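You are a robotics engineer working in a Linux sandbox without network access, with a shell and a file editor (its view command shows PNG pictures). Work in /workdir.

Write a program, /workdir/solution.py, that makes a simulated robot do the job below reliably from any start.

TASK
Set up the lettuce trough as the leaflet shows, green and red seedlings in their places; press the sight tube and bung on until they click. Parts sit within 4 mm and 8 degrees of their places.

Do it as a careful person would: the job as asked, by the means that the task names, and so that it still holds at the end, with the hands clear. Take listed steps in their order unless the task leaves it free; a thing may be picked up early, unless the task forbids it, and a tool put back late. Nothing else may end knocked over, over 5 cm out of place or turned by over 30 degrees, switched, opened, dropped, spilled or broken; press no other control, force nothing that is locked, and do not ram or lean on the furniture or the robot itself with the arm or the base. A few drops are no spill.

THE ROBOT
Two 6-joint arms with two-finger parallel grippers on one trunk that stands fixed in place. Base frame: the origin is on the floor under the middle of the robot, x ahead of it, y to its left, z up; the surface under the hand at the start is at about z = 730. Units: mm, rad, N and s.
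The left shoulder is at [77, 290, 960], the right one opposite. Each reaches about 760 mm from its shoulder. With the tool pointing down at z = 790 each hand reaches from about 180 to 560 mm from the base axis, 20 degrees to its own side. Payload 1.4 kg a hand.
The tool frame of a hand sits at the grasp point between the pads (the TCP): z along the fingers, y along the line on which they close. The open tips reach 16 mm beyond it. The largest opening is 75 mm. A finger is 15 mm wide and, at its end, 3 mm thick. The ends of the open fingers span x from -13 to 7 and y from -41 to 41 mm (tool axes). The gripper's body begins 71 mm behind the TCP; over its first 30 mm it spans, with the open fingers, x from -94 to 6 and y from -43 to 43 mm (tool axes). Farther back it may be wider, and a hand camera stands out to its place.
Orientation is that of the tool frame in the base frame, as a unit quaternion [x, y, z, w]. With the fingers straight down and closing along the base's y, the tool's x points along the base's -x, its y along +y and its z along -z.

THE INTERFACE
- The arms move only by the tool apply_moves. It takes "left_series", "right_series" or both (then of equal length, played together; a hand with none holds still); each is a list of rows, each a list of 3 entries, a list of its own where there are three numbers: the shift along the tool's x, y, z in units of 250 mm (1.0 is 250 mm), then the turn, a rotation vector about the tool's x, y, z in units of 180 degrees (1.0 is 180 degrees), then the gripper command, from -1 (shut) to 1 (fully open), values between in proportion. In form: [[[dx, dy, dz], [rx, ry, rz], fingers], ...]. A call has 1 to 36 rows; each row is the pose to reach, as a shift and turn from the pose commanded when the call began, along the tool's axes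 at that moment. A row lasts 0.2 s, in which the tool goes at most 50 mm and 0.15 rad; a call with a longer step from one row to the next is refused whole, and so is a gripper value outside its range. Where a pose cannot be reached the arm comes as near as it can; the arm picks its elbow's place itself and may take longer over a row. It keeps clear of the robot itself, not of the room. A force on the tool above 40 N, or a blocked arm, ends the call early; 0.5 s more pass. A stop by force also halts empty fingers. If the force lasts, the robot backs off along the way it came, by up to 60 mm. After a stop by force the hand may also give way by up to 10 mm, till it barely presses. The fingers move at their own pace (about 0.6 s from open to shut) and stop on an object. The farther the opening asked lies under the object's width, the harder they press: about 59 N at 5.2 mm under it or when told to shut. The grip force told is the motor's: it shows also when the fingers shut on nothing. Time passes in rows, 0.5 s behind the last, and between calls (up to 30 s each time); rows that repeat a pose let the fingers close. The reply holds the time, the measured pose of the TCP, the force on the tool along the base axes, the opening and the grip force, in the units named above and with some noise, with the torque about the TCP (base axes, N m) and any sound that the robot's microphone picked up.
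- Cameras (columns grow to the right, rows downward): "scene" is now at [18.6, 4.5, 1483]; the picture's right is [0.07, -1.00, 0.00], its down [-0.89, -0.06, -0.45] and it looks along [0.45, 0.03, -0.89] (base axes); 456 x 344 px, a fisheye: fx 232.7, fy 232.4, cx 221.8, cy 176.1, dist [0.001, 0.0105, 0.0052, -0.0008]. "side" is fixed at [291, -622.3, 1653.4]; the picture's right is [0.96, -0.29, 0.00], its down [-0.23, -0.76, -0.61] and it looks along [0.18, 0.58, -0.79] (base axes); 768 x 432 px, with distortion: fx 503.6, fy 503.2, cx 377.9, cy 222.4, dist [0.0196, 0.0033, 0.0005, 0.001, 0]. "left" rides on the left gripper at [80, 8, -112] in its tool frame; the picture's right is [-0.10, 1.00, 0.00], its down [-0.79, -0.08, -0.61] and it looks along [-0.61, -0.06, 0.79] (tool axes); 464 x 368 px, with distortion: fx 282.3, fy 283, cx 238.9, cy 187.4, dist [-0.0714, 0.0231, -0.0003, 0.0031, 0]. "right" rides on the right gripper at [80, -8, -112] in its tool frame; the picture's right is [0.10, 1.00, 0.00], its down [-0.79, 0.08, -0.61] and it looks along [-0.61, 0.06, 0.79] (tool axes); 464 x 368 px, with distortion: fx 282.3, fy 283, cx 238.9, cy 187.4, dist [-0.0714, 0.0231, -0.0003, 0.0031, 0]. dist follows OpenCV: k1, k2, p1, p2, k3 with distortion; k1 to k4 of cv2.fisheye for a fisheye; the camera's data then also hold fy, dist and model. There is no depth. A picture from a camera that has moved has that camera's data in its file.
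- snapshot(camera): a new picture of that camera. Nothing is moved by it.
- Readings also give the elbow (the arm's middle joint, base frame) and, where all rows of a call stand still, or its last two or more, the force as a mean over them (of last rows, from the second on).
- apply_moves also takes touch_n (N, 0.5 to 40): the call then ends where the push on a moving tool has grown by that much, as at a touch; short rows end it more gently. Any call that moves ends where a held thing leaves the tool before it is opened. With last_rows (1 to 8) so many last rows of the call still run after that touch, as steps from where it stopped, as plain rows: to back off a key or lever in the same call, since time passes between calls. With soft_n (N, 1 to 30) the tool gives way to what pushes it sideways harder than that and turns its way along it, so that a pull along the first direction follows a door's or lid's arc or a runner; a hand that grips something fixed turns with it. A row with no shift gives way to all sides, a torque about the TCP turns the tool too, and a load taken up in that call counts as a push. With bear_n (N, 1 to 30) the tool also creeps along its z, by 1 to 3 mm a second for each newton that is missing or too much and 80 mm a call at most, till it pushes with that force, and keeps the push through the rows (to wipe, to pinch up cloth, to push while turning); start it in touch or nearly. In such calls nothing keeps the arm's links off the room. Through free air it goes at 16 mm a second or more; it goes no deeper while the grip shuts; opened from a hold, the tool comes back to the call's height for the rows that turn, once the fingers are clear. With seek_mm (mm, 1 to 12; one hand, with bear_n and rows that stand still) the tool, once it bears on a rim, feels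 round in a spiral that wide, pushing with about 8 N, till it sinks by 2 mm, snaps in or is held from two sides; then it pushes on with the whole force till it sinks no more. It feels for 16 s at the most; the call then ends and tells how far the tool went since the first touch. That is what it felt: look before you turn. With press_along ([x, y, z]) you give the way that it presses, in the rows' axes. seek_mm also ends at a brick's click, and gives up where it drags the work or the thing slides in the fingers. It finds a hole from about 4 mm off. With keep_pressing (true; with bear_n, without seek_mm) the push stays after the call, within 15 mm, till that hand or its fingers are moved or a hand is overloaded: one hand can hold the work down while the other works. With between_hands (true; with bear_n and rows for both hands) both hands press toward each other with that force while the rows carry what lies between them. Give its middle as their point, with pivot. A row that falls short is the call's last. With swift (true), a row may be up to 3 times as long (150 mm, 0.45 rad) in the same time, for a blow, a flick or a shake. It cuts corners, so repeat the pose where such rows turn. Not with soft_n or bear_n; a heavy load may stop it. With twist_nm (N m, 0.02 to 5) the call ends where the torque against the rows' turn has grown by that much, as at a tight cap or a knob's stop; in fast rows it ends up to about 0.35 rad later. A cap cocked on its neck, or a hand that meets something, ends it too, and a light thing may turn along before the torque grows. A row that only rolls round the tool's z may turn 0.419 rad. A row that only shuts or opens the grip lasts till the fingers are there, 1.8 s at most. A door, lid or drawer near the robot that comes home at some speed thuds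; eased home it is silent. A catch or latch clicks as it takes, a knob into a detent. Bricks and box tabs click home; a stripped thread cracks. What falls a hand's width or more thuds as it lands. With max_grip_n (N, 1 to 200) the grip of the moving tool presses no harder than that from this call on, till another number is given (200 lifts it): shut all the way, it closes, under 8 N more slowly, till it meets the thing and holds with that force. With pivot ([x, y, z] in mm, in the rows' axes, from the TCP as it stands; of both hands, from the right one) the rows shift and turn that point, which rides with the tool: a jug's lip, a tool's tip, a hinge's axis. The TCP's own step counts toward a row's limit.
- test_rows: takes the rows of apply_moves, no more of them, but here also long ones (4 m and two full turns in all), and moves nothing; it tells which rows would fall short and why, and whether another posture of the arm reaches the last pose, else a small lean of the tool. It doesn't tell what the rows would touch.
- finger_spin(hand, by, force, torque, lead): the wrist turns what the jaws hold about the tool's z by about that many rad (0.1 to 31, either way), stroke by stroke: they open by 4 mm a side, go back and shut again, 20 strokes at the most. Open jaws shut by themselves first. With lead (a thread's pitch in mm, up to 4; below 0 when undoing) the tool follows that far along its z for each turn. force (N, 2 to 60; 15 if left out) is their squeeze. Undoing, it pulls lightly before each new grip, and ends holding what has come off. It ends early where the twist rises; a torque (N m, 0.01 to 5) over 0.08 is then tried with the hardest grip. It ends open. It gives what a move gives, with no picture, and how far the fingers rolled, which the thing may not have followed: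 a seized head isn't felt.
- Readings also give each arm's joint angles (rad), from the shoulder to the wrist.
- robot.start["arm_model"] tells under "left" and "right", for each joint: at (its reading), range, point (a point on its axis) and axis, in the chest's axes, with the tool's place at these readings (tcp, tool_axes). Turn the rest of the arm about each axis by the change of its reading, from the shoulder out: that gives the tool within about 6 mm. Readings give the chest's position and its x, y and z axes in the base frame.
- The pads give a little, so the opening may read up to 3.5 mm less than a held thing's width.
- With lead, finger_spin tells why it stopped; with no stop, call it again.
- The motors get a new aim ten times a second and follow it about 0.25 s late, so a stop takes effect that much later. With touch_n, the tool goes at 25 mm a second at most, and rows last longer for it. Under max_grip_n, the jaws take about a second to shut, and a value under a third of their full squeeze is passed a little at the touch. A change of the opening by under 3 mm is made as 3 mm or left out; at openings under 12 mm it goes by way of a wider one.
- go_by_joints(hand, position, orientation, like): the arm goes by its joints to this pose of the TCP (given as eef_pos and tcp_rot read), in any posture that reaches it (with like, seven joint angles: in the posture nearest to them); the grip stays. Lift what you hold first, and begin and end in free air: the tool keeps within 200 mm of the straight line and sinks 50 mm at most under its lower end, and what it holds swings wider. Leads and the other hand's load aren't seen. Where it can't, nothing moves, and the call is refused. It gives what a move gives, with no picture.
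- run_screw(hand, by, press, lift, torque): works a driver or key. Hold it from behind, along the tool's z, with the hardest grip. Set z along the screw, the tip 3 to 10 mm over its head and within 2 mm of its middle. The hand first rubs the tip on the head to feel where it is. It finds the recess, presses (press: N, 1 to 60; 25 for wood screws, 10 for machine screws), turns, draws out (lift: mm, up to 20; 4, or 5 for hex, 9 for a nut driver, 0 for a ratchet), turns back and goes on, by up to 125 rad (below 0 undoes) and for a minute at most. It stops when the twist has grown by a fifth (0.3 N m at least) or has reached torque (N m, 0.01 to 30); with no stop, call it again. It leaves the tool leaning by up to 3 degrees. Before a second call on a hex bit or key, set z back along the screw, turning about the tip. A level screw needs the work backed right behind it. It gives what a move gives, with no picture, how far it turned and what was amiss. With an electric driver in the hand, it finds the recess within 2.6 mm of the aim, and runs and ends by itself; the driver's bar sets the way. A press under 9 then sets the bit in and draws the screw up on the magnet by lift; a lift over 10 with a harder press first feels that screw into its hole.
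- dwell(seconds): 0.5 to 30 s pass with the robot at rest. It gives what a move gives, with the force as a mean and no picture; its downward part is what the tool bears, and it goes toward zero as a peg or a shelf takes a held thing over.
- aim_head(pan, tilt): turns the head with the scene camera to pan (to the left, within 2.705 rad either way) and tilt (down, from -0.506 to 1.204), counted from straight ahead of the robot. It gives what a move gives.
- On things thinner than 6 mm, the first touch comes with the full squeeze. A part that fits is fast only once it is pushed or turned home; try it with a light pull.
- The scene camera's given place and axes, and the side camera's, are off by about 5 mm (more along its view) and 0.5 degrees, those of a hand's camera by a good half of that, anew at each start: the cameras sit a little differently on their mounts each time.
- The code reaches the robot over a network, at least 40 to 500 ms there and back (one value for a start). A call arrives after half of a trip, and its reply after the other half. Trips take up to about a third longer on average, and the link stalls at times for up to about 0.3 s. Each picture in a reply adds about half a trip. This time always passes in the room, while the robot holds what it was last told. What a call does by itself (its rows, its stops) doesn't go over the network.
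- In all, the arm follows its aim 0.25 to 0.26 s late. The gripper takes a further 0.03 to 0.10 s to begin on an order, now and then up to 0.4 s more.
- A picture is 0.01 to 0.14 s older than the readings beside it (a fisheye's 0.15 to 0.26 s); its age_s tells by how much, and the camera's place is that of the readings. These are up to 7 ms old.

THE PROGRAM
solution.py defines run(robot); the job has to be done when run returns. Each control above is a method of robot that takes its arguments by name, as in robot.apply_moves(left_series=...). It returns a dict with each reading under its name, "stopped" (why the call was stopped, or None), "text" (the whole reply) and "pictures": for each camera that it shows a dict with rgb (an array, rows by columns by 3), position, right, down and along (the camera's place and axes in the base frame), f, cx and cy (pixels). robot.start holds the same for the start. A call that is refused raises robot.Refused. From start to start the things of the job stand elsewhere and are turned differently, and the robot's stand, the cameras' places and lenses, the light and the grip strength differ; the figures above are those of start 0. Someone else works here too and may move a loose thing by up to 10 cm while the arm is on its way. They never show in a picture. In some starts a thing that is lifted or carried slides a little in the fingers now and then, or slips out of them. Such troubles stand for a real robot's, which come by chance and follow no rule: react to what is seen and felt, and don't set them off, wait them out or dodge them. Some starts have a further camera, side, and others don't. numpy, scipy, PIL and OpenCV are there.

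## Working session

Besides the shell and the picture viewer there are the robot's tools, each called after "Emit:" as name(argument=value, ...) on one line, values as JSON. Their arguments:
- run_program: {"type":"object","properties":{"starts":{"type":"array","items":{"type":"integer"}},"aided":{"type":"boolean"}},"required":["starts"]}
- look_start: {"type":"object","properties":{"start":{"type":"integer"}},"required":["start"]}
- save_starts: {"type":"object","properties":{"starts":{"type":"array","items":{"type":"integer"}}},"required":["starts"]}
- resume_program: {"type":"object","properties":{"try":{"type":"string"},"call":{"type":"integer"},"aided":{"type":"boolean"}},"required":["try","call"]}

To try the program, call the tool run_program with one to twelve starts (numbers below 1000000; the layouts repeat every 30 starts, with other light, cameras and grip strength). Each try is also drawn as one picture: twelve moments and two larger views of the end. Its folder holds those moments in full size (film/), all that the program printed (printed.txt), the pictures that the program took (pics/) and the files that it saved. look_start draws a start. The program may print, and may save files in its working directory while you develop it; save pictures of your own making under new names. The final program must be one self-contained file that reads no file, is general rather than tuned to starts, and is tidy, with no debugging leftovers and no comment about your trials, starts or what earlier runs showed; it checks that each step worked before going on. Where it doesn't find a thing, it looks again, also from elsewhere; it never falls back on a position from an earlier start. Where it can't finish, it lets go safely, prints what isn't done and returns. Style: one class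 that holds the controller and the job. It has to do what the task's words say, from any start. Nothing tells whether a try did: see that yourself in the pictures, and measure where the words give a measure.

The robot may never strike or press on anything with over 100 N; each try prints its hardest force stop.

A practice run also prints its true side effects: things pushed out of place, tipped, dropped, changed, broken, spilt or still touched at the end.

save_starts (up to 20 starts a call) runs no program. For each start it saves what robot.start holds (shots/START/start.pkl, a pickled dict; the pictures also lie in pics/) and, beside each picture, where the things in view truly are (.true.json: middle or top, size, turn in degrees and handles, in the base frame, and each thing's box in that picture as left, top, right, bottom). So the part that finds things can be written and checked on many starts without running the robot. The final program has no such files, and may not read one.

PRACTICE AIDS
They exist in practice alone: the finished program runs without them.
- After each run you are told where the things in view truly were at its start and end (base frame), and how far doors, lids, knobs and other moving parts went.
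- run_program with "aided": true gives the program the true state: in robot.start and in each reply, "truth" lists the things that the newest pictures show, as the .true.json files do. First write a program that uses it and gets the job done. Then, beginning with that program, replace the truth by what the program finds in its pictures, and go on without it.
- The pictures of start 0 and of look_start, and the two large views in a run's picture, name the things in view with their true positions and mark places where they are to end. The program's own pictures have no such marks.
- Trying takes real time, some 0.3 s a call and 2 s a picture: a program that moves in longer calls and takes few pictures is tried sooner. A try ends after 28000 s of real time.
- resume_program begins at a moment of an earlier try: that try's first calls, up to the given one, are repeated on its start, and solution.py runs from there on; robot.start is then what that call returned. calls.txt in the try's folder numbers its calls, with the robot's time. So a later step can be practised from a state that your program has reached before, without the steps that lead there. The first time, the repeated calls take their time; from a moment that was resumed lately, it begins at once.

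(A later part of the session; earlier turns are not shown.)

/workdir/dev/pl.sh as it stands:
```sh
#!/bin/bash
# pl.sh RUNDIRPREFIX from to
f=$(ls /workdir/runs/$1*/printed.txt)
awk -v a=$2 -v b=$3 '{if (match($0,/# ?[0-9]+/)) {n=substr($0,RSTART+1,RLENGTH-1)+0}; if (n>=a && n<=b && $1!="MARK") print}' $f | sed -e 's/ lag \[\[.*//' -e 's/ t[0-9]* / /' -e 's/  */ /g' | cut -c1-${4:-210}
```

Emit:
run_program(starts=[0,2,3,4], aided=true)

```text
start 0: the program ran to its end; ended at 639 s after 323 calls; force stops 0; side effects: none; picture: runs/025_start0/film.png
truly, at the start (base frame, mm): lettuce trough middle [488.0, 30.0, 773.0], turned -90.0 degrees; level float middle [645.0, -205.0, 783.0], turned -90.0 degrees; trough lid middle [662.0, 30.0, 755.0], turned -90.0 degrees; net cup middle [465.0, 265.0, 761.0], turned -90.0 degrees; green lettuce seedling middle [465.0, -280.0, 777.0], turned -90.0 degrees; net cup middle [465.0, 340.0, 761.0], turned -90.0 degrees; red lettuce seedling middle [465.0, -205.0, 777.0], turned -40.0 degrees; net cup middle [465.0, 415.0, 761.0], turned -90.0 degrees; green lettuce seedling middle [545.0, -280.0, 777.0], turned 10.0 degrees; net cup middle [545.0, 265.0, 761.0], turned -90.0 degrees; red lettuce seedling middle [465.0, -355.0, 777.0], turned 60.0 degrees; net cup middle [545.0, 340.0, 761.0], turned -90.0 degrees; green lettuce seedling middle [545.0, -355.0, 777.0], turned 110.0 degrees; net cup middle [545.0, 415.0, 761.0], turned -90.0 degrees; red lettuce seedling middle [545.0, -205.0, 777.0], turned 160.0 degrees; sight tube middle [645.0, -280.0, 762.0], turned -90.0 degrees
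truly, at the end (base frame, mm): lettuce trough middle [488.0, 30.0, 773.0], turned -90.0 degrees; level float middle [517.0, -88.0, 787.0], turned -75.0 degrees; trough lid middle [488.0, 29.0, 816.0], turned -90.0 degrees; net cup middle [533.0, -19.0, 798.0], turned -147.0 degrees; green lettuce seedling middle [531.0, 61.0, 818.0], turned -53.0 degrees; net cup middle [532.0, 60.0, 798.0], turned -146.0 degrees; red lettuce seedling middle [533.0, 139.0, 818.0], turned -11.0 degrees; net cup middle [443.0, -18.0, 798.0], turned -146.0 degrees; green lettuce seedling middle [443.0, 137.0, 818.0], turned 56.0 degrees; net cup middle [533.0, 138.0, 798.0], turned -117.0 degrees; red lettuce seedling middle [442.0, 59.0, 818.0], turned 111.0 degrees; net cup middle [444.0, 60.0, 798.0], turned -138.0 degrees; green lettuce seedling middle [442.0, -19.0, 818.0], turned 152.0 degrees; net cup middle [442.0, 137.0, 798.0], turned -127.0 degrees; red lettuce seedling middle [534.0, -18.0, 818.0], turned -177.0 degrees; sight tube middle [518.0, -89.0, 834.0], turned -70.0 degrees
settle right off [-1.3  3.8 -1. ] ang 0.6 lag [[-11, -30, -22, -19, -12, -14], [8, 24, 10, 20, 14, 11]]
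#304 t602 look right jump [0.3 0.8 0.1] 0.1 cup17:0.24 trou19:0.58 cup8:0.75 tube26:0.96  | tube true [  26. -114.  109.] tilt 1 err [ 1.2  0.1 -1.1] lean 0.6
#304 t602 misfit tube [-2.7  4.1 13. ] lean 0.6 
#305 t606 settle right off [-2.   2.6 -1.2] ang 0.5 lag [[-11, -30, -22, -19, -12, -14], [8, 24, 10, 20, 15, 11]]
#306 t606 look right jump [0.2 0.6 0.2] 0.1 cup17:0.29 trou19:0.63 cup8:0.75 tube26:1.00  | tube true [  25. -116.  109.] tilt 0 err [ 2.   0.5 -1.3] lean 0.6
#306 t606 misfit tube [-3.   2.4 12.8] lean 0.6 
#307 t609 settle right off [-1.   2.1 -1.5] ang 0.5 lag [[-11, -30, -22, -19, -12, -14], [8, 24, 9, 20, 15, 11]]
#308 t609 look right jump [0.5 0.2 0. ] 0.1 cup17:0.29 trou19:0.58 tube26:1.00  | tube true [  27. -116.  109.] tilt 0 err [ 1.4  0.2 -1.6] lean 0.6
#308 t609 misfit tube [-1.5  2.1 12.5] lean 0.5 
#309 t611 slide right off [0.5 2.1 5. ] F [-1.1, -0.9, 2.2] w 23.0
#310 t611 look right jump [0.6 0.2 0.4] 0.1 cup18:0.28 trou20:0.55 cup8:0.75 tube25:0.92  | tube true [  29. -116.  102.] tilt 1 err [ 1.2  0.5 -1.5] lean 0.7
#310 t611 misfit tube [0.6 2.5 5.6] lean 0.8 
#311 t620 rubbed
#312 t620 look right jump [-0.3  1.6  0.2] 0.2 cup12:0.25 trou22:0.50 cup9:0.78 tube25:0.96  | tube true [  24. -114.  102.] tilt 1 err [ 1.6 -0.1 -1.3] lean 0.5
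#312 t620 misfit tube [-4.4  3.8  5.8] lean 0.5 
#313 t623 settle right off [-1.   1.1 -1.6] ang 0.4 lag [[-11, -30, -22, -19, -12, -15], [8, 24, 9, 20, 16, 11]]
#314 t623 look right jump [ 0.3  0.2 -0.4] 0.2 cup17:0.41 trou19:0.58 tube26:0.92  | tube true [  27. -117.  108.] tilt 1 err [ 1.6 -0.2 -1.4] lean 0.4
#314 t623 misfit tube [-1.3  0.6 11.7] lean 0.3 
#315 t625 slide right off [0.3 1.2 0.4] F [-0.1, -0.4, -1.1] w 23.0
#316 t625 look right jump [ 0.7 -0.4 -0.2] 0.2 cup15:0.20 trou23:0.57 cup8:0.75 tube26:0.96  | tube true [  29. -117.   97.] tilt 0 err [ 1.7 -0.1 -1.5] lean 0.2
#316 t625 misfit tube [1.  0.7 0.6] lean 0.3 
   # 318 TEXT ['heard: snap']
#320 t631 fingers (37.0, 45) w 37.0 f 0.0
#321 t633 slide right off [-1.8 -0.1 -1.5] F [1.2, 0.4, -1.0] w 37.0
#322 t633 look right jump [-0.5  0.6  0.8] 0.2 trou11:0.36 cup9:0.78 cup6:0.50  | tube true [  30. -119.   95.] tilt 0 err [-0.1  1.4 -0.4] lean 0.3
#322 t633 misfit tube [ 0.2  0.2 -0.3] lean 0.4 
#322 t633 ==== END 15 OK
#323 t639 travel right [ 260.  -450.   979.8] off [-1.7 -0.8 -1.6] w 55.0
real 777 sim 639 calls 323

start 2: the program ran to its end; ended at 860 s after 391 calls; force stops 0; side effects: trough plant broken; picture: runs/025_start2/film.png
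truly, at the start (base frame, mm): lettuce trough middle [480.0, 43.0, 773.0], turned -90.0 degrees; level float middle [638.0, -192.0, 783.0], turned -90.0 degrees; trough lid middle [654.0, 43.0, 755.0], turned -90.0 degrees; net cup middle [456.0, 277.0, 761.0], turned -90.0 degrees; green lettuce seedling middle [458.0, -268.0, 777.0], turned -90.0 degrees; net cup middle [456.0, 352.0, 761.0], turned -90.0 degrees; red lettuce seedling middle [458.0, -193.0, 777.0], turned -40.0 degrees; net cup middle [456.0, 427.0, 761.0], turned -90.0 degrees; green lettuce seedling middle [538.0, -267.0, 777.0], turned 10.0 degrees; net cup middle [536.0, 278.0, 761.0], turned -90.0 degrees; red lettuce seedling middle [459.0, -343.0, 777.0], turned 60.0 degrees; net cup middle [536.0, 353.0, 761.0], turned -90.0 degrees; green lettuce seedling middle [539.0, -342.0, 777.0], turned 110.0 degrees; net cup middle [536.0, 428.0, 761.0], turned -90.0 degrees; red lettuce seedling middle [538.0, -192.0, 777.0], turned 160.0 degrees; sight tube middle [638.0, -267.0, 762.0], turned -90.0 degrees
truly, at the end (base frame, mm): lettuce trough middle [479.0, 42.0, 773.0], turned -90.0 degrees; level float middle [510.0, -76.0, 787.0], turned -75.0 degrees; trough lid middle [480.0, 41.0, 816.0], turned -89.0 degrees; net cup middle [523.0, -7.0, 798.0], turned -141.0 degrees; green lettuce seedling middle [521.0, 71.0, 818.0], turned -56.0 degrees; net cup middle [523.0, 72.0, 798.0], turned -145.0 degrees; red lettuce seedling middle [524.0, 150.0, 818.0], turned -12.0 degrees; net cup middle [436.0, -8.0, 798.0], turned -133.0 degrees; green lettuce seedling middle [432.0, 147.0, 818.0], turned 59.0 degrees; net cup middle [522.0, 149.0, 798.0], turned -139.0 degrees; red lettuce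 seedling middle [522.0, -8.0, 818.0], turned 98.0 degrees; net cup middle [435.0, 72.0, 798.0], turned -153.0 degrees; green lettuce seedling middle [436.0, -7.0, 818.0], turned 153.0 degrees; net cup middle [433.0, 147.0, 798.0], turned -118.0 degrees; red lettuce seedling middle [431.0, 68.0, 835.0], turned 131.0 degrees; sight tube middle [511.0, -77.0, 834.0], turned -68.0 degrees
it tube [-2.1  5.1  6.5] lean 0.3 
#369 t817 settle right off [-0.1  2.1 -2.1] ang 0.2 lag [[-10, -28, -18, -19, -12, -13], [8, 19, 11, 15, 15, 11]]
#370 t817 look right jump [ 0.2 -0.  -0.1] 0.1 trou21:0.76 cup8:0.75 tube25:1.00  | tube true [  30. -116.  107.] tilt 0 err [-0.  -0.5 -0.3] lean 0.2
#370 t817 misfit tube [-0.8  1.6 11.8] lean 0.2 
#371 t820 slide right off [3.1 1.8 6. ] F [-1.1, -1.7, 1.7] w 22.9
#372 t820 look right jump [ 0.1 -0.2  0.2] 0.1 cup8:0.75 tube25:0.96  | tube true [  33. -115.  102.] tilt 1 err [ 0.1 -0.  -0.5] lean 1.0
#372 t820 misfit tube [2.7 3.1 6.6] lean 1.0 
#373 t828 rubbed
#374 t828 look right jump [-0.6  1.   0.3] 0.1 trou22:0.77 cup8:0.75 tube25:0.96  | tube true [  29. -113.  102.] tilt 1 err [-0.6 -0.4 -0.5] lean 0.4
#374 t828 misfit tube [-2.5  4.7  6.6] lean 0.4 
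#375 t832 settle right off [ 0.7  2.4 -0.1] ang 0.4 lag [[-11, -28, -18, -20, -12, -13], [8, 18, 12, 15, 15, 11]]
#376 t832 look right jump [-0.   0.   0.1] 0.0 tube25:1.00  | tube true [  31. -115.  110.] tilt 1 err [-0.6 -0.3 -1. ] lean 0.4
#376 t832 misfit tube [-0.5  2.7 14.1] lean 0.3 
#377 t835 settle right off [-1.1  2.5 -2.3] ang 0.5 lag [[-11, -28, -18, -20, -12, -13], [8, 18, 11, 15, 16, 11]]
#378 t838 travel right [523.3 -83.3 878.2] off [-2.1  1.  -3.6] w 22.9
#379 t838 look right jump [ 0.3 -0.1  0.3] 0.2 cup5:0.60 tube25:0.96  | tube true [  29. -118.  122.] tilt 1 err [-0.3 -0.4 -0.6] lean 0.7
#379 t838 misfit tube [-2.3 -0.5 26.5] lean 0.7 
#380 t841 settle right off [-0.1  0.6 -0.6] ang 0.1 lag [[-11, -28, -18, -20, -12, -13], [8, 18, 11, 15, 16, 11]]
#381 t841 look right jump [0.4 0.1 0.4] 0.1 trou19:0.79 cup8:0.75 tube25:0.96  | tube true [  31. -117.  110.] tilt 0 err [-0.1 -0.1 -1. ] lean 0.1
#381 t841 misfit tube [ 0.1  0.8 14.1] lean 0.1 
#382 t844 slide right off [0.5 0.7 0.8] F [0.6, 0.1, -0.8] w 22.9
#383 t844 look right jump [ 0.  -0.1  0.1] 0.1 trou25:0.76 cup8:0.75 tube25:0.96  | tube true [  31. -117.   96.] tilt 0 err [-0.1 -0.2 -0.2] lean 0.0
#383 t844 misfit tube [0.2 0.7 1. ] lean 0.1 
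   # 386 TEXT ['heard: snap']
#388 t851 fingers (36.9, 45) w 37.0 f 0.0
#389 t853 slide right off [-0.8  0.1 -2.8] F [-0.9, -1.6, -0.2] w 37.0
#390 t853 look right jump [-0.7  0.6  0.3] 0.1 cup6:0.67  | tube true [  32. -119.   95.] tilt 0 err [-1.1  1.  -0.3] lean 0.2
#390 t853 misfit tube [ 0.3 -0.  -0.2] lean 0.2 
#390 t853 ==== END 15 OK
#391 t860 travel right [ 260. -450.  980.] off [-2.1  0.9 -3.7] w 55.1
real 1433 sim 860 calls 391

start 3: the program ran to its end; ended at 605 s after 310 calls; force stops 0; side effects: trough plant broken; picture: runs/025_start3/film.png
truly, at the start (base frame, mm): lettuce trough middle [488.0, 30.0, 773.0], turned -90.0 degrees; level float middle [645.0, -205.0, 783.0], turned -90.0 degrees; trough lid middle [662.0, 30.0, 755.0], turned -90.0 degrees; net cup middle [465.0, 265.0, 761.0], turned -90.0 degrees; green lettuce seedling middle [465.0, -280.0, 777.0], turned -90.0 degrees; net cup middle [465.0, 340.0, 761.0], turned -90.0 degrees; red lettuce seedling middle [465.0, -205.0, 777.0], turned -40.0 degrees; net cup middle [465.0, 415.0, 761.0], turned -90.0 degrees; green lettuce seedling middle [545.0, -280.0, 777.0], turned 10.0 degrees; net cup middle [545.0, 265.0, 761.0], turned -90.0 degrees; red lettuce seedling middle [465.0, -355.0, 777.0], turned 60.0 degrees; net cup middle [545.0, 340.0, 761.0], turned -90.0 degrees; green lettuce seedling middle [545.0, -355.0, 777.0], turned 110.0 degrees; net cup middle [545.0, 415.0, 761.0], turned -90.0 degrees; red lettuce seedling middle [545.0, -205.0, 777.0], turned 160.0 degrees; sight tube middle [645.0, -280.0, 762.0], turned -90.0 degrees
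truly, at the end (base frame, mm): lettuce trough middle [488.0, 30.0, 773.0], turned -90.0 degrees; level float middle [516.0, -89.0, 787.0], turned -76.0 degrees; trough lid middle [487.0, 30.0, 816.0], turned -90.0 degrees; net cup middle [530.0, -17.0, 798.0], turned -140.0 degrees; green lettuce seedling middle [530.0, 59.0, 818.0], turned -57.0 degrees; net cup middle [531.0, 60.0, 798.0], turned -151.0 degrees; red lettuce seedling middle [530.0, 136.0, 818.0], turned -11.0 degrees; net cup middle [442.0, -17.0, 798.0], turned -145.0 degrees; green lettuce seedling middle [442.0, 136.0, 818.0], turned 55.0 degrees; net cup middle [530.0, 138.0, 798.0], turned -139.0 degrees; red lettuce seedling middle [531.0, -17.0, 818.0], turned 97.0 degrees; net cup middle [442.0, 61.0, 798.0], turned -138.0 degrees; green lettuce seedling middle [442.0, -18.0, 818.0], turned 151.0 degrees; net cup middle [443.0, 138.0, 798.0], turned -126.0 degrees; red lettuce seedling middle [444.0, 59.0, 818.0], turned -170.0 degrees; sight tube middle [516.0, -88.0, 834.0], turned -68.0 degrees
551 misfit bung [ 0.2 -0.1  0.2] lean 0.3 
#286 t551 ==== END 14 OK
#286 t551 ==== STEP 15 tube None [  30. -118.   11.]
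MARK s15_286 call 286
#286 t551 PLAN tube [ 662.7 -270.7  739.3] yaw 3 tilt 35 room 27 real 652
#287 t559 travel left [260.  450.  979.3] off [-0.7 -0.1 -3.2] w 66.4
#288 t565 travel right [ 659.  -270.9  817.1] off [ 2.8 -1.5  4.2] w 48.7
#289 t565 look right jump [0.3 0.1 0.8] 0.2   | tube true [ 157. -310.   23.] tilt 0 err [ 1.  -0.4 -0.5] lean 0.0
#290 t568 settle right off [ 1.  -0.8  2.6] ang 0.5 lag [[-9, -27, -22, -20, -14, -11], [8, 23, 12, 19, 12, 11]]
#291 t568 look right jump [ 0.6 -0.1 -0.3] 0.1   | tube true [ 157. -310.   23.] tilt 0 err [ 1.  -0.4 -0.5] lean 0.0
#292 t570 fingers (0, 45) w 22.9 f 41.6
#293 t572 slide right off [ 0.1 -0.6 -1.7] F [0.4, -0.3, -0.1] w 22.9
#294 t572 look right jump [ 0.2  0.1 -0.4] 0.1 tube27:0.89  | tube true [ 157. -311.   51.] tilt 0 err [ 0.9 -0.5 -0.2] lean 0.2
#295 t577 travel right [532.4 -79.1 881.6] off [ 0.1 -0.5 -0.4] w 22.9
#296 t577 look right jump [ 0.7  0.1 -0.7] 0.1 tube27:0.93  | tube true [  30. -118.  124.] tilt 0 err [ 1.2  0.6 -0.6] lean 0.5
#296 t577 misfit tube [ 1.2  0.1 28.7] lean 0.5 
#297 t580 settle right off [ 0.8 -1.2  0.7] ang 0.2 lag [[-9, -28, -22, -19, -14, -11], [9, 23, 12, 19, 12, 11]]
#298 t580 look right jump [ 0.5  0.3 -0.6] 0.1 trou15:0.73 tube27:0.93  | tube true [  30. -118.  110.] tilt 0 err [ 1.9  0.3 -1.2] lean 0.3
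#298 t580 misfit tube [ 1.9 -0.3 14.1] lean 0.4 
#299 t582 slide right off [ 1.2 -0.6  6. ] F [-1.8, -1.0, 1.7] w 22.9
#300 t582 look right jump [0.2 0.1 0. ] 0.1 trou17:0.71 tube27:0.85  | tube true [  30. -118.  102.] tilt 0 err [ 1.9  0.6 -1.3] lean 0.4
#300 t582 misfit tube [ 1.9 -0.   6. ] lean 0.5 
#301 t591 rubbed
#302 t591 look right jump [ 0.3  0.4 -0.3] 0.2 tube27:0.85  | tube true [  29. -118.   98.] tilt 1 err [ 1.6  0.8 -0.3] lean 0.2
#302 t591 misfit tube [0.4 0.1 3. ] lean 0.2 
   # 306 TEXT ['heard: snap', 'stopped in row 4 (right hand): the arm was blocked; the commanded pose is now the measured one']
#307 t597 fingers (36.9, 45) w 37.1 f 0.0
#308 t599 slide right off [-4.4  0.4 -9. ] F [1.7, -0.3, 0.3] w 37.1
#309 t599 look right jump [ 0.7 -0.3 -0.1] 0.2 trou13:0.77 cup6:0.67  | tube true [  28. -118.   95.] tilt 0 err [ 2.2  0.8 -0.6] lean 0.1
#309 t599 misfit tube [ 0.1  0.1 -0.3] lean 0.1 
#309 t599 ==== END 15 OK
#310 t605 travel right [ 260.  -450.   979.4] off [-0.6 -0.5  2.4] w 55.1
real 748 sim 605 calls 310

start 4: the program ran to its end; ended at 700 s after 344 calls; force stops 0; side effects: none; picture: runs/025_start4/film.png
truly, at the start (base frame, mm): lettuce trough middle [474.0, 34.0, 773.0], turned -91.0 degrees; level float middle [629.0, -203.0, 783.0], turned -91.0 degrees; trough lid middle [648.0, 32.0, 755.0], turned -91.0 degrees; net cup middle [454.0, 269.0, 761.0], turned -91.0 degrees; green lettuce seedling middle [448.0, -276.0, 777.0], turned -91.0 degrees; net cup middle [455.0, 344.0, 761.0], turned -91.0 degrees; red lettuce seedling middle [449.0, -201.0, 777.0], turned -41.0 degrees; net cup middle [456.0, 419.0, 761.0], turned -91.0 degrees; green lettuce seedling middle [528.0, -277.0, 777.0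], turned 9.0 degrees; net cup middle [534.0, 268.0, 761.0], turned -91.0 degrees; red lettuce seedling middle [447.0, -351.0, 777.0], turned 59.0 degrees; net cup middle [535.0, 343.0, 761.0], turned -91.0 degrees; green lettuce seedling middle [527.0, -352.0, 777.0], turned 109.0 degrees; net cup middle [536.0, 418.0, 761.0], turned -91.0 degrees; red lettuce seedling middle [529.0, -202.0, 777.0], turned 159.0 degrees; sight tube middle [628.0, -278.0, 762.0], turned -91.0 degrees
truly, at the end (base frame, mm): lettuce trough middle [474.0, 34.0, 773.0], turned -91.0 degrees; level float middle [503.0, -84.0, 787.0], turned -74.0 degrees; trough lid middle [473.0, 35.0, 816.0], turned -91.0 degrees; net cup middle [516.0, -14.0, 798.0], turned -145.0 degrees; green lettuce seedling middle [515.0, 65.0, 818.0], turned -68.0 degrees; net cup middle [516.0, 65.0, 798.0], turned -146.0 degrees; red lettuce seedling middle [517.0, 143.0, 818.0], turned -9.0 degrees; net cup middle [428.0, -12.0, 798.0], turned -146.0 degrees; green lettuce seedling middle [431.0, 146.0, 818.0], turned 57.0 degrees; net cup middle [518.0, 144.0, 798.0], turned -140.0 degrees; red lettuce seedling middle [429.0, 67.0, 818.0], turned 111.0 degrees; net cup middle [429.0, 67.0, 798.0], turned -139.0 degrees; green lettuce seedling middle [427.0, -12.0, 818.0], turned 154.0 degrees; net cup middle [431.0, 145.0, 798.0], turned -127.0 degrees; red lettuce seedling middle [514.0, -13.0, 818.0], turned 177.0 degrees; sight tube middle [502.0, -83.0, 834.0], turned -68.0 degrees
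r [-1.7 -0.1 -0.6] lean 1.0
#322 t657 misfit tube [-5.4  3.3  6.7] lean 0.9 
#323 t660 settle right off [-1.2  3.1 -0.8] ang 0.7 lag [[-14, -26, -19, -23, -10, -21], [8, 24, 6, 11, 27, 9]]
#324 t660 look right jump [ 0.1 -0.6 -0.7] 0.1 tube28:0.89  | tube true [  29.  -115.5  108. ] tilt 1 err [-2.   0.2 -0.9] lean 0.8
#324 t660 misfit tube [-2.7  1.5 12.4] lean 0.7 
#325 t663 settle right off [-1.9  2.2  0.4] ang 0.5 lag [[-14, -26, -19, -23, -10, -21], [8, 24, 6, 11, 28, 9]]
#326 t663 look right jump [-0.1  0.  -0.3] 0.2 tube28:0.93  | tube true [  29.  -115.5  110. ] tilt 1 err [-2.3  0.1 -0.9] lean 0.5
#326 t663 misfit tube [-2.9  1.4 14.3] lean 0.4 
#327 t666 settle right off [-0.7 -0.1 -1. ] ang 0.3 lag [[-14, -26, -19, -23, -10, -21], [8, 24, 5, 11, 28, 9]]
#328 t666 look right jump [ 0.2 -0.1 -0.1] 0.1 trou23:0.70 tube28:0.89  | tube true [  31.  -116.5  108. ] tilt 1 err [-2.  -0.5 -0.2] lean 0.3
#328 t666 misfit tube [-0.5 -0.1 13.1] lean 0.3 
#329 t669 slide right off [-0.2  1.8  5.5] F [-1.2, -0.6, 1.0] w 22.8
#330 t669 look right jump [ 0.5 -0.6 -0.2] 0.2 trou24:0.75 tube28:0.93  | tube true [  31.  -115.5  101. ] tilt 0 err [-1.7 -0.4 -0.7] lean 0.6
#330 t669 misfit tube [0.1 0.9 5.6] lean 0.7 
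#331 t677 rubbed
#332 t680 travel right [498.5 -82.  878.6] off [-1.6  0.4 -0.2] w 22.8
#333 t680 look right jump [ 0.9 -0.1 -1. ] 0.3 tube28:0.96  | tube true [  29.  -116.5  125. ] tilt 1 err [-0.3 -0.4 -1.2] lean 0.3
#333 t680 misfit tube [-0.9 -0.1 29.1] lean 0.2 
#334 t684 settle right off [-1.   1.2  0.2] ang 0.4 lag [[-14, -26, -19, -24, -10, -21], [8, 24, 5, 11, 29, 9]]
#335 t684 look right jump [ 0.3 -0.4 -0.2] 0.2 tube28:0.96  | tube true [  28.  -115.5  110. ] tilt 1 err [ 0.1 -0.5 -1.2] lean 0.5
#335 t684 misfit tube [-1.5  0.9 14. ] lean 0.5 
#336 t686 slide right off [ 0.1 -0.   1.9] F [0.8, 1.1, -0.1] w 22.8
#337 t686 look right jump [-0.  -0.  -0.4] 0.1 trou26:0.77 tube28:0.89  | tube true [  30.  -116.5   97. ] tilt 1 err [-0.7 -0.1 -0.8] lean 0.3
#337 t686 misfit tube [-0.2  0.2  1.4] lean 0.2 
   # 339 TEXT ['heard: snap']
#341 t692 fingers (36.8, 45) w 36.8 f 0.0
#342 t694 slide right off [-2.9 -0.4 -2.4] F [0.4, 0.1, -0.4] w 36.8
#343 t694 look right jump [ 0.1 -0.2 -0.7] 0.2 trou17:0.65  | tube true [  30.  -116.5   95. ] tilt 0 err [-0.6 -0.3 -0.6] lean 0.4
#343 t694 misfit tube [ 0.2  0.1 -0.3] lean 0.5 
#343 t694 ==== END 15 OK
#344 t700 travel right [ 260.  -450.   982.6] off [-3.3 -4.4 -2. ] w 54.9
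real 890 sim 700 calls 344
```

```bash
cd /workdir/dev; for s in 0 2 3 4; do echo == $s; grep -E "==== END|LOST|adopt.*True|TEXT|leaves|Traceback|Error" ../runs/025_start$s/printed.txt | awk -F'|' '{print $1}' | sed -e 's/ t[0-9]* / /' | awk '{n=substr($1,2)+0; if (n>14 || $2!="adopt") print}' | cut -c1-130 | grep -v "END.*OK"; done; cat ../runs/025_start2/calls.txt | head -5
```

```text
== 0
#191 leaves {'red': 0.63, 'green': 0.0}
#205 leaves {'red': 0.03, 'green': 0.51}
#219 leaves {'red': 0.02, 'green': 0.38}
#233 leaves {'red': 0.54, 'green': 0.0}
#247 leaves {'red': 0.59, 'green': 0.0}
#261 leaves {'red': 0.0, 'green': 0.38}
   # 283 TEXT ['heard: snap', 'stopped in row 4 (left hand): the arm was blocked; the commanded pose is now the measured one']
   # 318 TEXT ['heard: snap']
== 2
#115 adopt cup [459.  337.  740.4] True
#115 ==== END 5 FAILED
#174 leaves {'red': 0.66, 'green': 0.0}
#188 leaves {'red': 0.01, 'green': 0.51}
#208 leaves {'red': 0.01, 'green': 0.37}
#222 leaves {'red': 0.61, 'green': 0.0}
#299 leaves {'red': 0.19, 'green': 0.0}
#313 leaves {'red': 0.02, 'green': 0.29}
   # 337 TEXT ['heard: snap', 'stopped in row 4 (left hand): the arm was blocked; the commanded pose is now the measured one']
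   # 386 TEXT ['heard: snap']
== 3
#175 leaves {'red': 0.7, 'green': 0.0}
#210 leaves {'red': 0.01, 'green': 0.58}
#224 leaves {'red': 0.01, 'green': 0.5}
#238 leaves {'red': 0.64, 'green': 0.0}
#252 leaves {'red': 0.51, 'green': 0.0}
#266 leaves {'red': 0.02, 'green': 0.38}
   # 282 TEXT ['heard: snap']
   # 306 TEXT ['heard: snap', 'stopped in row 4 (right hand): the arm was blocked; the commanded pose is now the measured one']
== 4
   # 73 TEXT ['stopped in row 7 (left hand): the held thing left the tool; the commanded pose is now the measured one']
#74 ==== END 3 FAILED
#76 adopt cup [459.  349.  741.7] True
#169 leaves {'red': 0.65, 'green': 0.0}
#185 leaves {'red': 0.0, 'green': 0.48}
#201 leaves {'red': 0.05, 'green': 0.36}
#223 leaves {'red': 0.5, 'green': 0.0}
#237 leaves {'red': 0.55, 'green': 0.0}
#255 leaves {'red': 0.01, 'green': 0.36}
   # 277 TEXT ['heard: snap', 'stopped in row 4 (left hand): the arm was blocked; the commanded pose is now the measured one']
   # 339 TEXT ['heard: snap']
1 1.1 s go_by_joints
2 2.2 s go_by_joints
3 3.7 s aim_head
4 4.0 s snapshot
5 17.6 s apply_moves
```

```bash
cd /workdir/dev; ./pl.sh 025_start4 64 82 190; echo; ./pl.sh 025_start2 108 120 190; echo;  ./pl.sh 025_start3 175 210 190
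```

```text
#64 look left jump [ 1.1 -0.1 0.4] 0.2 cup30:0.63 seed8:0.62 seed10:0.70 | cup true [ 44.8 -46.2 70. ] tilt 2 err [ 1.7 -1. -0.8] lean 0.3
#64 misfit cup [ 2.9 -0.3 8.7] lean 0.4 
#65 fingers (61.2, 10) w 61.2 f 0.2
#66 slide left off [-1.6 -0.1 -5.2] F [1.5, -0.3, 0.5] w 61.2
#67 look left jump [ 0.7 0.1 -0.3] 0.1 seed13:0.77 seed12:0.75 | cup true [ 42.8 -47.3 59. ] tilt 0 err [ 0.3 -0.3 1.1] lean 0.7
#67 misfit cup [-0.7 -0.5 -0.3] lean 0.5 
#67 ==== END 2 OK
#67 ==== STEP 3 cup None [ 44. 30. -23.]
#67 PLAN cup [453.9 347.3 741.9] yaw 19 tilt 20 room 12 real 158
#68 travel left [454.4 347.5 822.1] off [-0.5 -1.1 -1.4] w 74.2
#69 look left jump [ 1.3 -0.2 -0.4] 0.5 fing66:0.85 fing63:0.79 | cup true [-24.4 309.6 22. ] tilt 0 err [1.5 0.5 0.5] lean 0.0
#70 settle left off [-0.4 -0.4 -1.1] ang 0.2
#71 look left jump [ 0.9 0.5 -0.2] 0.1 fing66:0.77 fing63:0.81 | cup true [-24.4 309.6 22. ] tilt 0 err [1.5 0.5 0.5] lean 0.0
#72 fingers (0, 10) w 46.9 f 9.7
 # 73 TEXT ['stopped in row 7 (left hand): the held thing left the tool; the commanded pose is now the measured one']
#73 slide left off [-0.7 -0.1 1.3] F [-0.2, 0.8, 0.3] w 36.8
#74 look left jump [ 0.1 -0. 0.2] 0.2 cup60:0.45 | cup true [-23.4 309.6 22. ] tilt 0 err [-0.3 0.4 31.8] lean 0.3
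#74 ==== END 3 FAILED
#75 travel left [260. 450. 982.1] off [-1.7 -2.6 -0.2] w 0.0
#76 look scene jump [1.3 0.4 0.7] 0.1 trou37:0.70 tube7:0.43 
#76 adopt cup [459. 349. 741.7] True
#76 ==== STEP 3 cup None [ 44. 30. -23.]
#76 PLAN cup [454.9 347.7 741.7] yaw 31 tilt 20 room 13 real 177
#77 travel left [455.3 347.9 821.8] off [ 2.1 0.2 -0.1] w 74.2
#78 look left jump [ 1.2 -0.4 0.1] 0.4 fing66:0.98 fing63:0.70 | cup true [-23.4 309.6 22. ] tilt 0 err [1.4 0.7 0.5] lean 0.0
#79 settle left off [-0.2 0.1 -1.7] ang 0.2
#80 look left jump [0.7 0.2 0. ] 0.1 cup75:0.77 fing66:0.85 fing63:0.67 | cup true [-23.4 309.6 22. ] tilt 0 err [1.3 0.6 0.5] lean 0.0
#81 fingers (0, 10) w 49.0 f 7.8
#82 slide left off [-0.7 0.4 0.7] F [0.6, 0.7, 0.0] w 49.0

#108 look left jump [ 0.9 0. -0.1] 0.2 cup66:0.64 tube4:0.75 | cup true [ 43. 108. 105.] tilt 0 err [ 1.9 -0.7 -0. ] lean 0.3
#108 misfit cup [ 0.4 -0.5 44. ] lean 0.2 
#109 slide left off [ 0.1 -0.8 0.2] F [-0.3, 0.6, 0.4] w 48.8
#110 look left jump [0.8 0.2 0.4] 0.1 cup35:0.74 | cup true [ 43. 108. 68.] tilt 1 err [ 2.1 -0.8 -0.2] lean 0.1
#110 misfit cup [ 0.8 -0.7 6.9] lean 0.2 
#111 fingers (62.8, 10) w 62.9 f 0.1
#112 slide left off [-0.3 0.5 0.1] F [0.2, 0.6, -0.2] w 62.9
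#113 look left jump [ 0.6 -0.6 -0.1] 0.1 tube4:0.75 | cup true [ 43. 108. 59.] tilt 0 err [ 0.7 -0.3 1.3] lean 0.4
#113 misfit cup [-0.8 -0. -0.6] lean 0.3 
#113 ==== END 4 OK
#113 ==== STEP 5 cup None [-44. -48. -23.]
#113 PLAN cup [476.1 422.8 740.3] yaw 16 tilt 23 room 35 real 252
#114 travel left [475.8 422.7 820.5] off [ 0.1 -0.8 -0.7] w 73.6
#115 look left jump [ 1. -0. -0.1] 0.2 cup66:0.08 fing69:1.00 fing65:0.91 | cup true [ 56. 385. 22.] tilt 0 err [-78.6 -0.2 0.5] lean 0.0
#115 adopt cup [459. 337. 740.4] True
#115 ==== END 5 FAILED
#115 ==== STEP 5 cup None [-44. -48. -23.]
#115 PLAN cup [459.7 336.3 740.4] yaw 5 tilt 23 room 35 real 260
#116 travel left [459.4 336.2 820.5] off [ 0.8 -0. 1.3] w 73.6
#117 look left jump [0. 0.3 0.8] 0.2 trou32:0.78 fing69:0.86 fing65:1.00 | cup true [-40. 298. 22.] tilt 0 err [ 1.6 -0.2 0.5] lean 0.0
#118 settle left off [-1.6 0.7 -2.2] ang 0.5
#119 look left jump [ 0.2 -0.1 -0.3] 0.1 lid9:0.71 fing69:0.93 fing65:1.00 | cup true [-40. 298. 22.] tilt 0 err [ 1.6 -0.2 0.5] lean 0.0
#120 fingers (0, 10) w 48.5 f 11.0

#175 look right jump [ 0.5 -0.1 -1. ] 0.1 | seedling true [ 42. 107. 79.] tilt 0 err [ 2.2 1.5 -0.5] lean 0.1
#175 leaves {'red': 0.7, 'green': 0.0}
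#175 ==== END 8 OK
#175 ==== STEP 9 seedling green [ 44. 30. -21.]
#175 PLAN seedling [ 483. -271.5 738.6] yaw 4 tilt 38 room 22 real 385
#176 travel right [ 478.5 -271.8 846.1] off [0.6 0.5 1.1] w 56.0
#177 look right jump [ 0.7 1.1 -0.5] 0.4 trou28:0.68 | seedling true [ -23. -310. 38.] tilt 0 err [ 1.1 -0.7 0.5] lean 0.0
#178 settle right off [-1.5 0.9 -1.7] ang 0.4
#179 look right jump [ 0.7 -0.5 0.2] 0.1 mat23:0.72 | seedling true [ -23. -310. 38.] tilt 0 err [ 1.1 -0.6 0.5] lean 0.0
#180 fingers (0, 6) w 29.9 f 7.3
#181 slide right off [1.1 0.4 0.9] F [0.3, -0.2, -0.4] w 29.9
#182 look right jump [ 0.3 0.1 -0.1] 0.1 seed38:0.95 | seedling true [ -22. -310. 69.] tilt 0 err [ 1.3 -0.4 -0.1] lean 0.9
#183 travel right [543.1 66.8 881.1] off [-0.5 -0.5 -0.2] w 29.9
#184 look right jump [ 0.6 -0.1 -0.1] 0.4 seed39:0.74 | seedling true [ 42. 30. 133.] tilt 1 err [ 2.2 0.2 -0.7] lean 0.2
#184 misfit seedling [-0.1 -0.2 53.7] lean 0.2 
#185 slide right off [ 0.1 -0.1 1.9] F [1.1, 1.7, -0.2] w 29.9
#186 look right jump [ 1.1 -0.4 -0.4] 0.1 cup13:0.77 seed9:0.78 | seedling true [43. 29. 98.] tilt 1 err [ 3.7 2.1 -0.3] lean 5.0
#186 misfit seedling [ 4.9 2.9 19.2] lean 5.0 
#188 rubbed
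#189 look right jump [ 0.3 1. -0.3] 0.1 cup10:0.50 cup8:0.75 cup13:0.77 seed4:0.75 | seedling true [37. 26. 87.] tilt 4 err [2.9 1.6 0. ] lean 1.8
#189 misfit seedling [-5.2 -3.7 8.4] lean 1.7 
#190 settle right off [-1.5 2.4 -7. ] ang 0.8
#191 look right jump [-0.4 0.6 -0.4] 0.3 cup25:0.64 seed19:0.74 | seedling true [ 38. 31. 120.] tilt 5 err [ 4.2 2.9 -0.4] lean 3.7
#191 misfit seedling [ 0.4 4. 41. ] lean 3.8 
#192 settle right off [-16.5 -0.3 -1.4] ang 0.2
#193 look right jump [0.2 0.2 0.1] 0.1 seed34:0.38 cup21:0.62 | seedling true [ 27. 18. 127.] tilt 1 err [ 4.5 2.5 -0.9] lean 0.2
#193 misfit seedling [-12.9 -10.1 47.5] lean 0.2 
#194 settle right off [-14.8 -0.5 2.8] ang 0.5
#195 look right jump [0.3 0.2 0.2] 0.1 cup22:0.68 seed32:0.62 | seedling true [ 28. 19. 131.] tilt 1 err [ 5.2 2.9 -0.6] lean 0.4
#195 misfit seedling [-10.8 -8.7 51.8] lean 0.5 
#196 settle right off [-17.3 -0.2 -0.9] ang 0.3
#197 look right jump [ 0.3 0.1 -0.3] 0.1 seed32:0.47 cup19:0.79 | seedling true [ 25. 17. 127.] tilt 1 err [ 5.6 3.2 -0.8] lean 0.4
#197 misfit seedling [-13.9 -10.4 47.6] lean 0.3 
#198 settle right off [-15.7 -0.7 0.9] ang 0.2
#199 look right jump [ 0.6 0.1 -0.2] 0.1 cup22:0.73 seed30:0.57 | seedling true [ 27. 18. 129.] tilt 1 err [ 5.6 3. -0.7] lean 0.1
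#199 misfit seedling [-11.6 -9.6 49.6] lean 0.2 
#200 settle right off [-14.9 0.2 1.5] ang 0.4
#201 look right jump [ 0.4 -0.3 -0.1] 0.1 seed30:0.47 | seedling true [ 27. 18. 130.] tilt 1 err [ 5.5 3.6 -1.1] lean 0.2
#201 misfit seedling [-11.6 -8.9 50.3] lean 0.3 
#202 settle right off [-15.1 0.1 0.7] ang 0.1
#203 look right jump [ 0. -0.3 -0.3] 0.1 seed36:0.61 | seedling true [ 27. 18. 129.] tilt 1 err [2.4 1.5 1.6] lean 6.9
#203 misfit seedling [-18.4 -14. 52.2] lean 6.9 
#204 settle right off [-0.6 0.5 -4.2] ang 0.6
#205 look right jump [ 0.8 0. -0.6] 0.1 seed37:0.57 | seedling true [ 42. 29. 121.] tilt 6 err [1.9 1.7 1.8] lean 1.0
#205 misfit seedling [-0.8 -0.3 44.2] lean 0.9 
#206 slide right off [-0.2 -0.1 0.2] F [1.6, -0.1, 0.1] w 29.9
#207 look right jump [0.1 0.5 0.1] 0.1 cup14:0.79 seed10:0.80 | seedling true [42. 30. 96.] tilt 7 err [2.2 0.6 2.2] lean 0.3
#207 misfit seedling [ 0.1 0.2 19.6] lean 0.3 
#208 fingers (43.9, 6) w 43.8 f 0.1
#209 slide right off [-0.7 -0.2 -4.1] F [-0.9, 0.1, 0.4] w 43.8
#210 look right jump [-0.2 -0.1 -0. ] 0.2 | seedling true [42. 29. 79.] tilt 0 err [ 2.2 1.6 -0.4] lean 0.1
#210 leaves {'red': 0.01, 'green': 0.58}
#210 ==== END 9 OK
#210 ==== STEP 10 seedling green [-44. 108. -21.]
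#210 PLAN seedling [ 563.1 -271.2 739.1] yaw 3 tilt 38 room 22 real 491
```

```bash
cd /workdir/dev; ./pl.sh 025_start2 222 300 170
```

```text
#222 look right jump [ 0.1 -0.1 0.1] 0.2 | seedling true [ 43. -50. 79.] tilt 0 err [ 1.6 1.9 -0.2] lean 0.0
#222 leaves {'red': 0.61, 'green': 0.0}
#222 ==== END 11 OK
#222 ==== STEP 12 seedling red [-44. 30. -21.]
#222 PLAN seedling [ 555.9 -197.6 739.8] yaw 12 tilt 26 room 33 real 543
#223 travel right [ 554.8 -197.8 847.9] off [ 0.5 1.2 -1.1] w 55.9
#224 look right jump [-0.4 1. 1.3] 0.2 | seedling true [ 58. -235. 38.] tilt 0 err [-0.2 -0.3 0.5] lean 0.0
#225 settle right off [1.4 1.3 0.5] ang 0.1
#226 look right jump [-0.2 0.8 0.3] 0.1 | seedling true [ 58. -235. 38.] tilt 0 err [-0.2 -0.2 0.5] lean 0.0
#227 fingers (0, 6) w 27.0 f 3.7
#228 slide right off [-1.6 1.7 -1.9] F [1.5, 0.0, -1.0] w 27.4
#229 look right jump [ 0. -0.2 -0.2] 0.3 seed38:0.42 | seedling true [ 56. -234. 66.] tilt 1 err [-0.3 0.6 0.3] lean 0.5
#230 travel right [454.4 67.3 885.1] off [1.5 0.2 0.3] w 27.4
#231 look right jump [ 0.2 0.2 -0.4] 0.3 trou29:0.41 seed27:0.67 | seedling true [-44. 30. 133.] tilt 1 err [4.6 4.9 0.3] lean 5.6
#231 misfit seedling [ 6.9 8. 54.5] lean 5.6 
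#232 settle right off [-0.3 -0.3 -5.2] ang 0.3
#233 look right jump [ 0.2 -0.1 0. ] 0.0 seed29:0.48 trou36:0.36 | seedling true [-49. 24. 123.] tilt 6 err [ 5.5 5. -0.4] lean 0.3
#233 misfit seedling [ 0.1 -0.8 43.7] lean 0.3 
#234 slide right off [11.6 -0.4 8.2] F [-0.7, 0.3, 0.7] w 27.4
#235 look right jump [0.1 0.5 0.1] 0.2 cup31:0.26 trou37:0.35 seed7:0.57 | seedling true [-41. 32. 103.] tilt 23 err [ 6.5 6.1 -0.9] lean 3.3
#235 misfit seedling [10.9 9.9 23.3] lean 3.3 
#236 rubbed
#237 look right jump [-0.3 0.3 0.1] 0.1 cup31:0.39 trou38:0.32 seed9:0.56 | seedling true [-43. 32. 105.] tilt 20 err [ 6. 4.1 -1.1] lean 2.0
#237 misfit seedling [ 8. 7.1 25.1] lean 2.0 
#238 settle right off [ 0.3 0.6 -4.2] ang 0.4
#239 look right jump [-1.2 0.4 0.4] 0.2 cup27:0.33 seed29:0.48 trou36:0.28 | seedling true [-51. 26. 125.] tilt 21 err [ 5.5 4.6 -1.2] lean 0.5
#239 misfit seedling [-2. 0.8 44.9] lean 0.5 
#240 slide right off [10.8 0.6 10.4] F [2.1, 1.1, 0.6] w 27.4
#241 look right jump [0.3 0.2 0.5] 0.2 cup31:0.35 trou37:0.35 seed9:0.56 | seedling true [-42. 33. 107.] tilt 34 err [ 6.9 5.2 -2.3] lean 2.8
#241 misfit seedling [10.1 9.8 25.9] lean 2.8 
#242 rubbed
#243 look right jump [-0.1 0.2 -0.3] 0.1 cup31:0.45 trou38:0.26 seed9:0.22 | seedling true [-44. 31. 109.] tilt 32 err [ 6.1 4.8 -2.6] lean 1.8
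#243 misfit seedling [ 6.9 6.9 27.5] lean 1.8 
#244 settle right off [ 0.1 1.3 -2.7] ang 0.3
#245 look right jump [-1.1 0.7 -0.2] 0.3 seed29:0.17 trou35:0.31 | seedling true [-52. 27. 127.] tilt 33 err [ 5.8 4.5 -2.2] lean 0.5
#245 misfit seedling [-2.6 1.7 45.9] lean 0.4 
#246 slide right off [12.5 0.5 11.1] F [2.7, 3.0, 1.8] w 27.4
#247 look right jump [0.3 0.5 0.3] 0.2 cup32:0.38 trou36:0.33 seed9:0.33 | seedling true [-40. 34. 108.] tilt 36 err [ 5.8 5.4 -2.8] lean 3.2
#247 misfit seedling [11.2 11.2 26.4] lean 3.2 
#248 rubbed
#249 look right jump [-0.1 0.3 0.2] 0.2 cup31:0.48 trou37:0.32 seed17:0.76 | seedling true [-44. 31. 110.] tilt 38 err [ 2.9 1.6 -4. ] lean 8.0
#249 misfit seedling [-1.3 -0.5 27.5] lean 8.0 
#250 slide right off [ 8.5 -0.5 9.1] F [-0.7, 0.7, 0.4] w 27.4
#251 look right jump [-0.1 0.1 0.2] 0.2 cup30:0.27 trou36:0.39 seed14:0.64 | seedling true [-41. 33. 106.] tilt 37 err [ 5.3 3.4 -1.6] lean 6.2
#251 misfit seedling [11.3 9.5 25.7] lean 6.2 
#252 rubbed
#253 look right jump [-0.2 0.8 0.1] 0.1 cup29:0.41 trou37:0.35 seed12:0.58 | seedling true [-43. 32. 108.] tilt 33 err [ 4.3 3.1 -2.3] lean 2.0
#253 misfit seedling [ 6.1 6.4 26.8] lean 2.0 
#254 settle right off [-0.4 0.7 1.3] ang 0.4
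#255 look right jump [-0.9 0.2 0.7] 0.2 cup26:0.54 trou32:0.31 seed34:0.62 | seedling true [-50. 27. 132.] tilt 33 err [ 4.7 4. -0.7] lean 4.5
#255 misfit seedling [-4. -0.3 52.5] lean 4.5 
#256 settle right off [ 0.3 -0.8 -1.5] ang 0.3
#257 look right jump [ 0.4 -0.2 -0.3] 0.2 cup28:0.54 trou33:0.36 seed35:0.63 | seedling true [-47. 25. 126.] tilt 29 err [ 5.5 4.8 -0.3] lean 3.0
#257 misfit seedling [ 1.2 -1.4 46.9] lean 2.9 
#258 slide right off [ 9.9 1.1 10.9] F [0.9, 1.0, 0.8] w 27.4
#259 travel right [450.5 62.9 881.3] off [-1.2 1.1 -0.6] w 27.4
#260 look right jump [-0.1 -0. 0.5] 0.1 cup26:0.54 seed35:0.34 trou30:0.40 | seedling true [-51. 24. 133.] tilt 34 err [ 5.6 5.3 -0.4] lean 0.6
#260 misfit seedling [-1.9 -0.6 53.7] lean 0.6 
#261 slide right off [10.2 0.3 12.2] F [0.2, -0.3, 2.4] w 27.4
#262 look right jump [0. 0.7 0.3] 0.2 trou34:0.38 cup28:0.57 seed16:0.94 | seedling true [-43. 32. 110.] tilt 34 err [5.9 5.9 1.2] lean 1.1
#262 misfit seedling [ 6.3 8.8 32.3] lean 1.1 
#263 rubbed
#264 look right jump [-0.5 0.5 -0. ] 0.2 cup30:0.47 trou35:0.40 cup14:0.71 seed18:0.56 | seedling true [-46. 29. 111.] tilt 28 err [5. 5.2 0.7] lean 0.4
#264 misfit seedling [ 2.9 4.9 32.8] lean 0.4 
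#265 settle right off [-0.4 -0.3 0.2] ang 0.2
#266 look right jump [-0.4 0. 0.4] 0.1 cup24:0.54 trou30:0.40 seed37:0.57 | seedling true [-49. 24. 127.] tilt 27 err [4.6 5.4 1.3] lean 4.2
#266 misfit seedling [-2.1 -2.5 49.4] lean 4.1 
#267 slide right off [ 9.7 0.1 11.9] F [0.5, 0.9, 0.1] w 27.0
#268 look right jump [0.1 1.1 0.4] 0.2 trou31:0.45 cup29:0.59 seed18:0.72 | seedling true [-43. 32. 110.] tilt 30 err [6.4 6.1 0.9] lean 1.7
#268 misfit seedling [ 8.2 9.2 32. ] lean 1.8 
#269 rubbed
#270 look right jump [-0.2 0.7 0. ] 0.2 cup26:0.46 seed22:0.41 trou33:0.42 cup14:0.57 | seedling true [-47. 27. 112.] tilt 25 err [5.3 5.4 0.2] lean 0.7
#270 misfit seedling [ 2.5 3.2 33.3] lean 0.8 
#271 slide right off [ 7.6 0.3 10.8] F [-0.5, -0.5, 0.2] w 27.0
#272 look right jump [-0.2 0.7 0.3] 0.1 cup14:0.50 cup26:0.46 trou32:0.47 seed19:0.68 | seedling true [-44. 30. 110.] tilt 28 err [4.2 3.7 1.4] lean 1.7
#272 misfit seedling [ 5.1 3.5 32.4] lean 1.7 
#273 rubbed
#274 look right jump [-0.2 0.1 0.3] 0.1 cup26:0.38 seed24:0.46 trou32:0.44 cup14:0.64 | seedling true [-46. 28. 111.] tilt 27 err [4.2 3.4 1.4] lean 0.6
#274 misfit seedling [ 2.3 2. 33.4] lean 0.6 
#275 slide right off [ 7.1 -0.4 9. ] F [1.3, 0.5, 1.6] w 27.0
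#276 look right jump [-0.2 0.3 0.6] 0.0 cup27:0.41 seed19:0.47 trou31:0.48 cup14:0.57 | seedling true [-43. 31. 108.] tilt 31 err [4.5 3.6 1.6] lean 1.6
#276 misfit seedling [ 6.2 5.7 30.6] lean 1.6 
#277 rubbed
#278 look right jump [-0.4 0.8 0.7] 0.1 cup25:0.28 seed23:0.39 trou32:0.47 cup14:0.71 | seedling true [-44. 28. 110.] tilt 29 err [3.1 4.1 1.2] lean 1.0
#278 misfit seedling [ 3.4 2.9 32.2] lean 1.0 
#279 slide right off [ 6.8 -0.2 8.9] F [-0.6, -1.2, 1.0] w 27.0
#280 look right jump [-0.2 0.2 0.2] 0.1 cup26:0.42 trou31:0.48 cup14:0.64 seed13:0.85 | seedling true [-42. 30. 109.] tilt 31 err [6.6 6.9 2.5] lean 14.3
#280 misfit seedling [15.8 13.4 33.7] lean 14.3 
#282 rubbed
#283 look right jump [0.1 0.1 0.7] 0.1 cup27:0.30 trou37:0.38 cup9:0.67 seed11:0.73 | seedling true [-48. 26. 113.] tilt 46 err [6.6 6.5 0.1] lean 1.2
#283 misfit seedling [ 3. 3.5 34.2] lean 1.2 
#284 slide right off [ 7.4 -0.4 9.2] F [-0.1, -1.0, 0.8] w 27.0
#285 look right jump [0.1 0.4 0.3] 0.1 cup27:0.44 trou37:0.35 seed9:0.44 | seedling true [-45. 28. 111.] tilt 49 err [ 7.1 7. -0.1] lean 2.3
#285 misfit seedling [ 7.1 6.4 32. ] lean 2.3 
#286 rubbed
#287 look right jump [-0.9 0.8 0.5] 0.1 cup28:0.36 trou38:0.34 seed10:0.70 | seedling true [-47. 27. 112.] tilt 50 err [ 6.3 6.3 -0.6] lean 1.8
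#287 misfit seedling [ 4.1 4.5 32.5] lean 1.8 
#288 settle right off [0.1 0.9 0.8] ang 0.2
#289 travel right [448.8 61.6 877.4] off [-0.4 0.9 1.5] w 27.0
#290 look right jump [ 0.2 -0.3 0.2] 0.1 seed28:0.29 trou32:0.50 cup14:0.71 | seedling true [-51. 23. 135.] tilt 51 err [ 6.5 6.6 -0.4] lean 0.2
#290 misfit seedling [-0.7 0. 55.7] lean 0.2 
#291 slide right off [ 1.7 -1.2 5.9] F [-0.1, 0.0, 0.8] w 27.0
#292 look right jump [-0.1 0.6 0.2] 0.1 trou41:0.39 seed8:0.62 | seedling true [-49. 24. 109.] tilt 58 err [ 6.9 6.8 -2.3] lean 0.8
#292 misfit seedling [ 2.1 1.5 27.8] lean 0.8 
#293 slide right off [ 1.8 -0.1 5.7] F [-0.1, -1.0, 0.6] w 27.0
#294 look right jump [0.4 0.1 0.3] 0.1 trou41:0.37 seed7:0.43 | seedling true [-49. 24. 108.] tilt 58 err [ 6.8 6.8 -1.4] lean 1.2
#294 misfit seedling [ 2.3 1.8 27.6] lean 1.3 
#295 slide right off [ 1.7 -0.2 4.5] F [0.8, 0.4, -0.3] w 27.0
#296 look right jump [ 0. -0.1 0.1] 0.0 trou42:0.38 seed6:0.50 | seedling true [-49. 24. 107.] tilt 60 err [ 6.5 6.6 -1.7] lean 0.3
#296 misfit seedling [ 1.5 1.1 26.3] lean 0.3 
#297 fingers (41.0, 6) w 41.1 f 0.0
#298 slide right off [-0.1 0.1 -0.2] F [-0.2, 0.1, 0.5] w 41.1
#299 look right jump [-0. -0.1 0.6] 0.2 trou21:0.38 | seedling true [-49. 26. 96.] tilt 91 err [ 5.1 3.6 -17. ] lean 0.0
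#299 leaves {'red': 0.19, 'green': 0.0}
#299 ==== END 12 OK
#299 ==== STEP 13 seedling green [-44. -48. -21.]
#299 PLAN seedling [ 556.1 -348.5 739.7] yaw -6 tilt 20 room 40 real 1133
#300 travel right [ 556.6 -348.6 847.9] off [-0.7 -0.4 2.1] w 56.2
```

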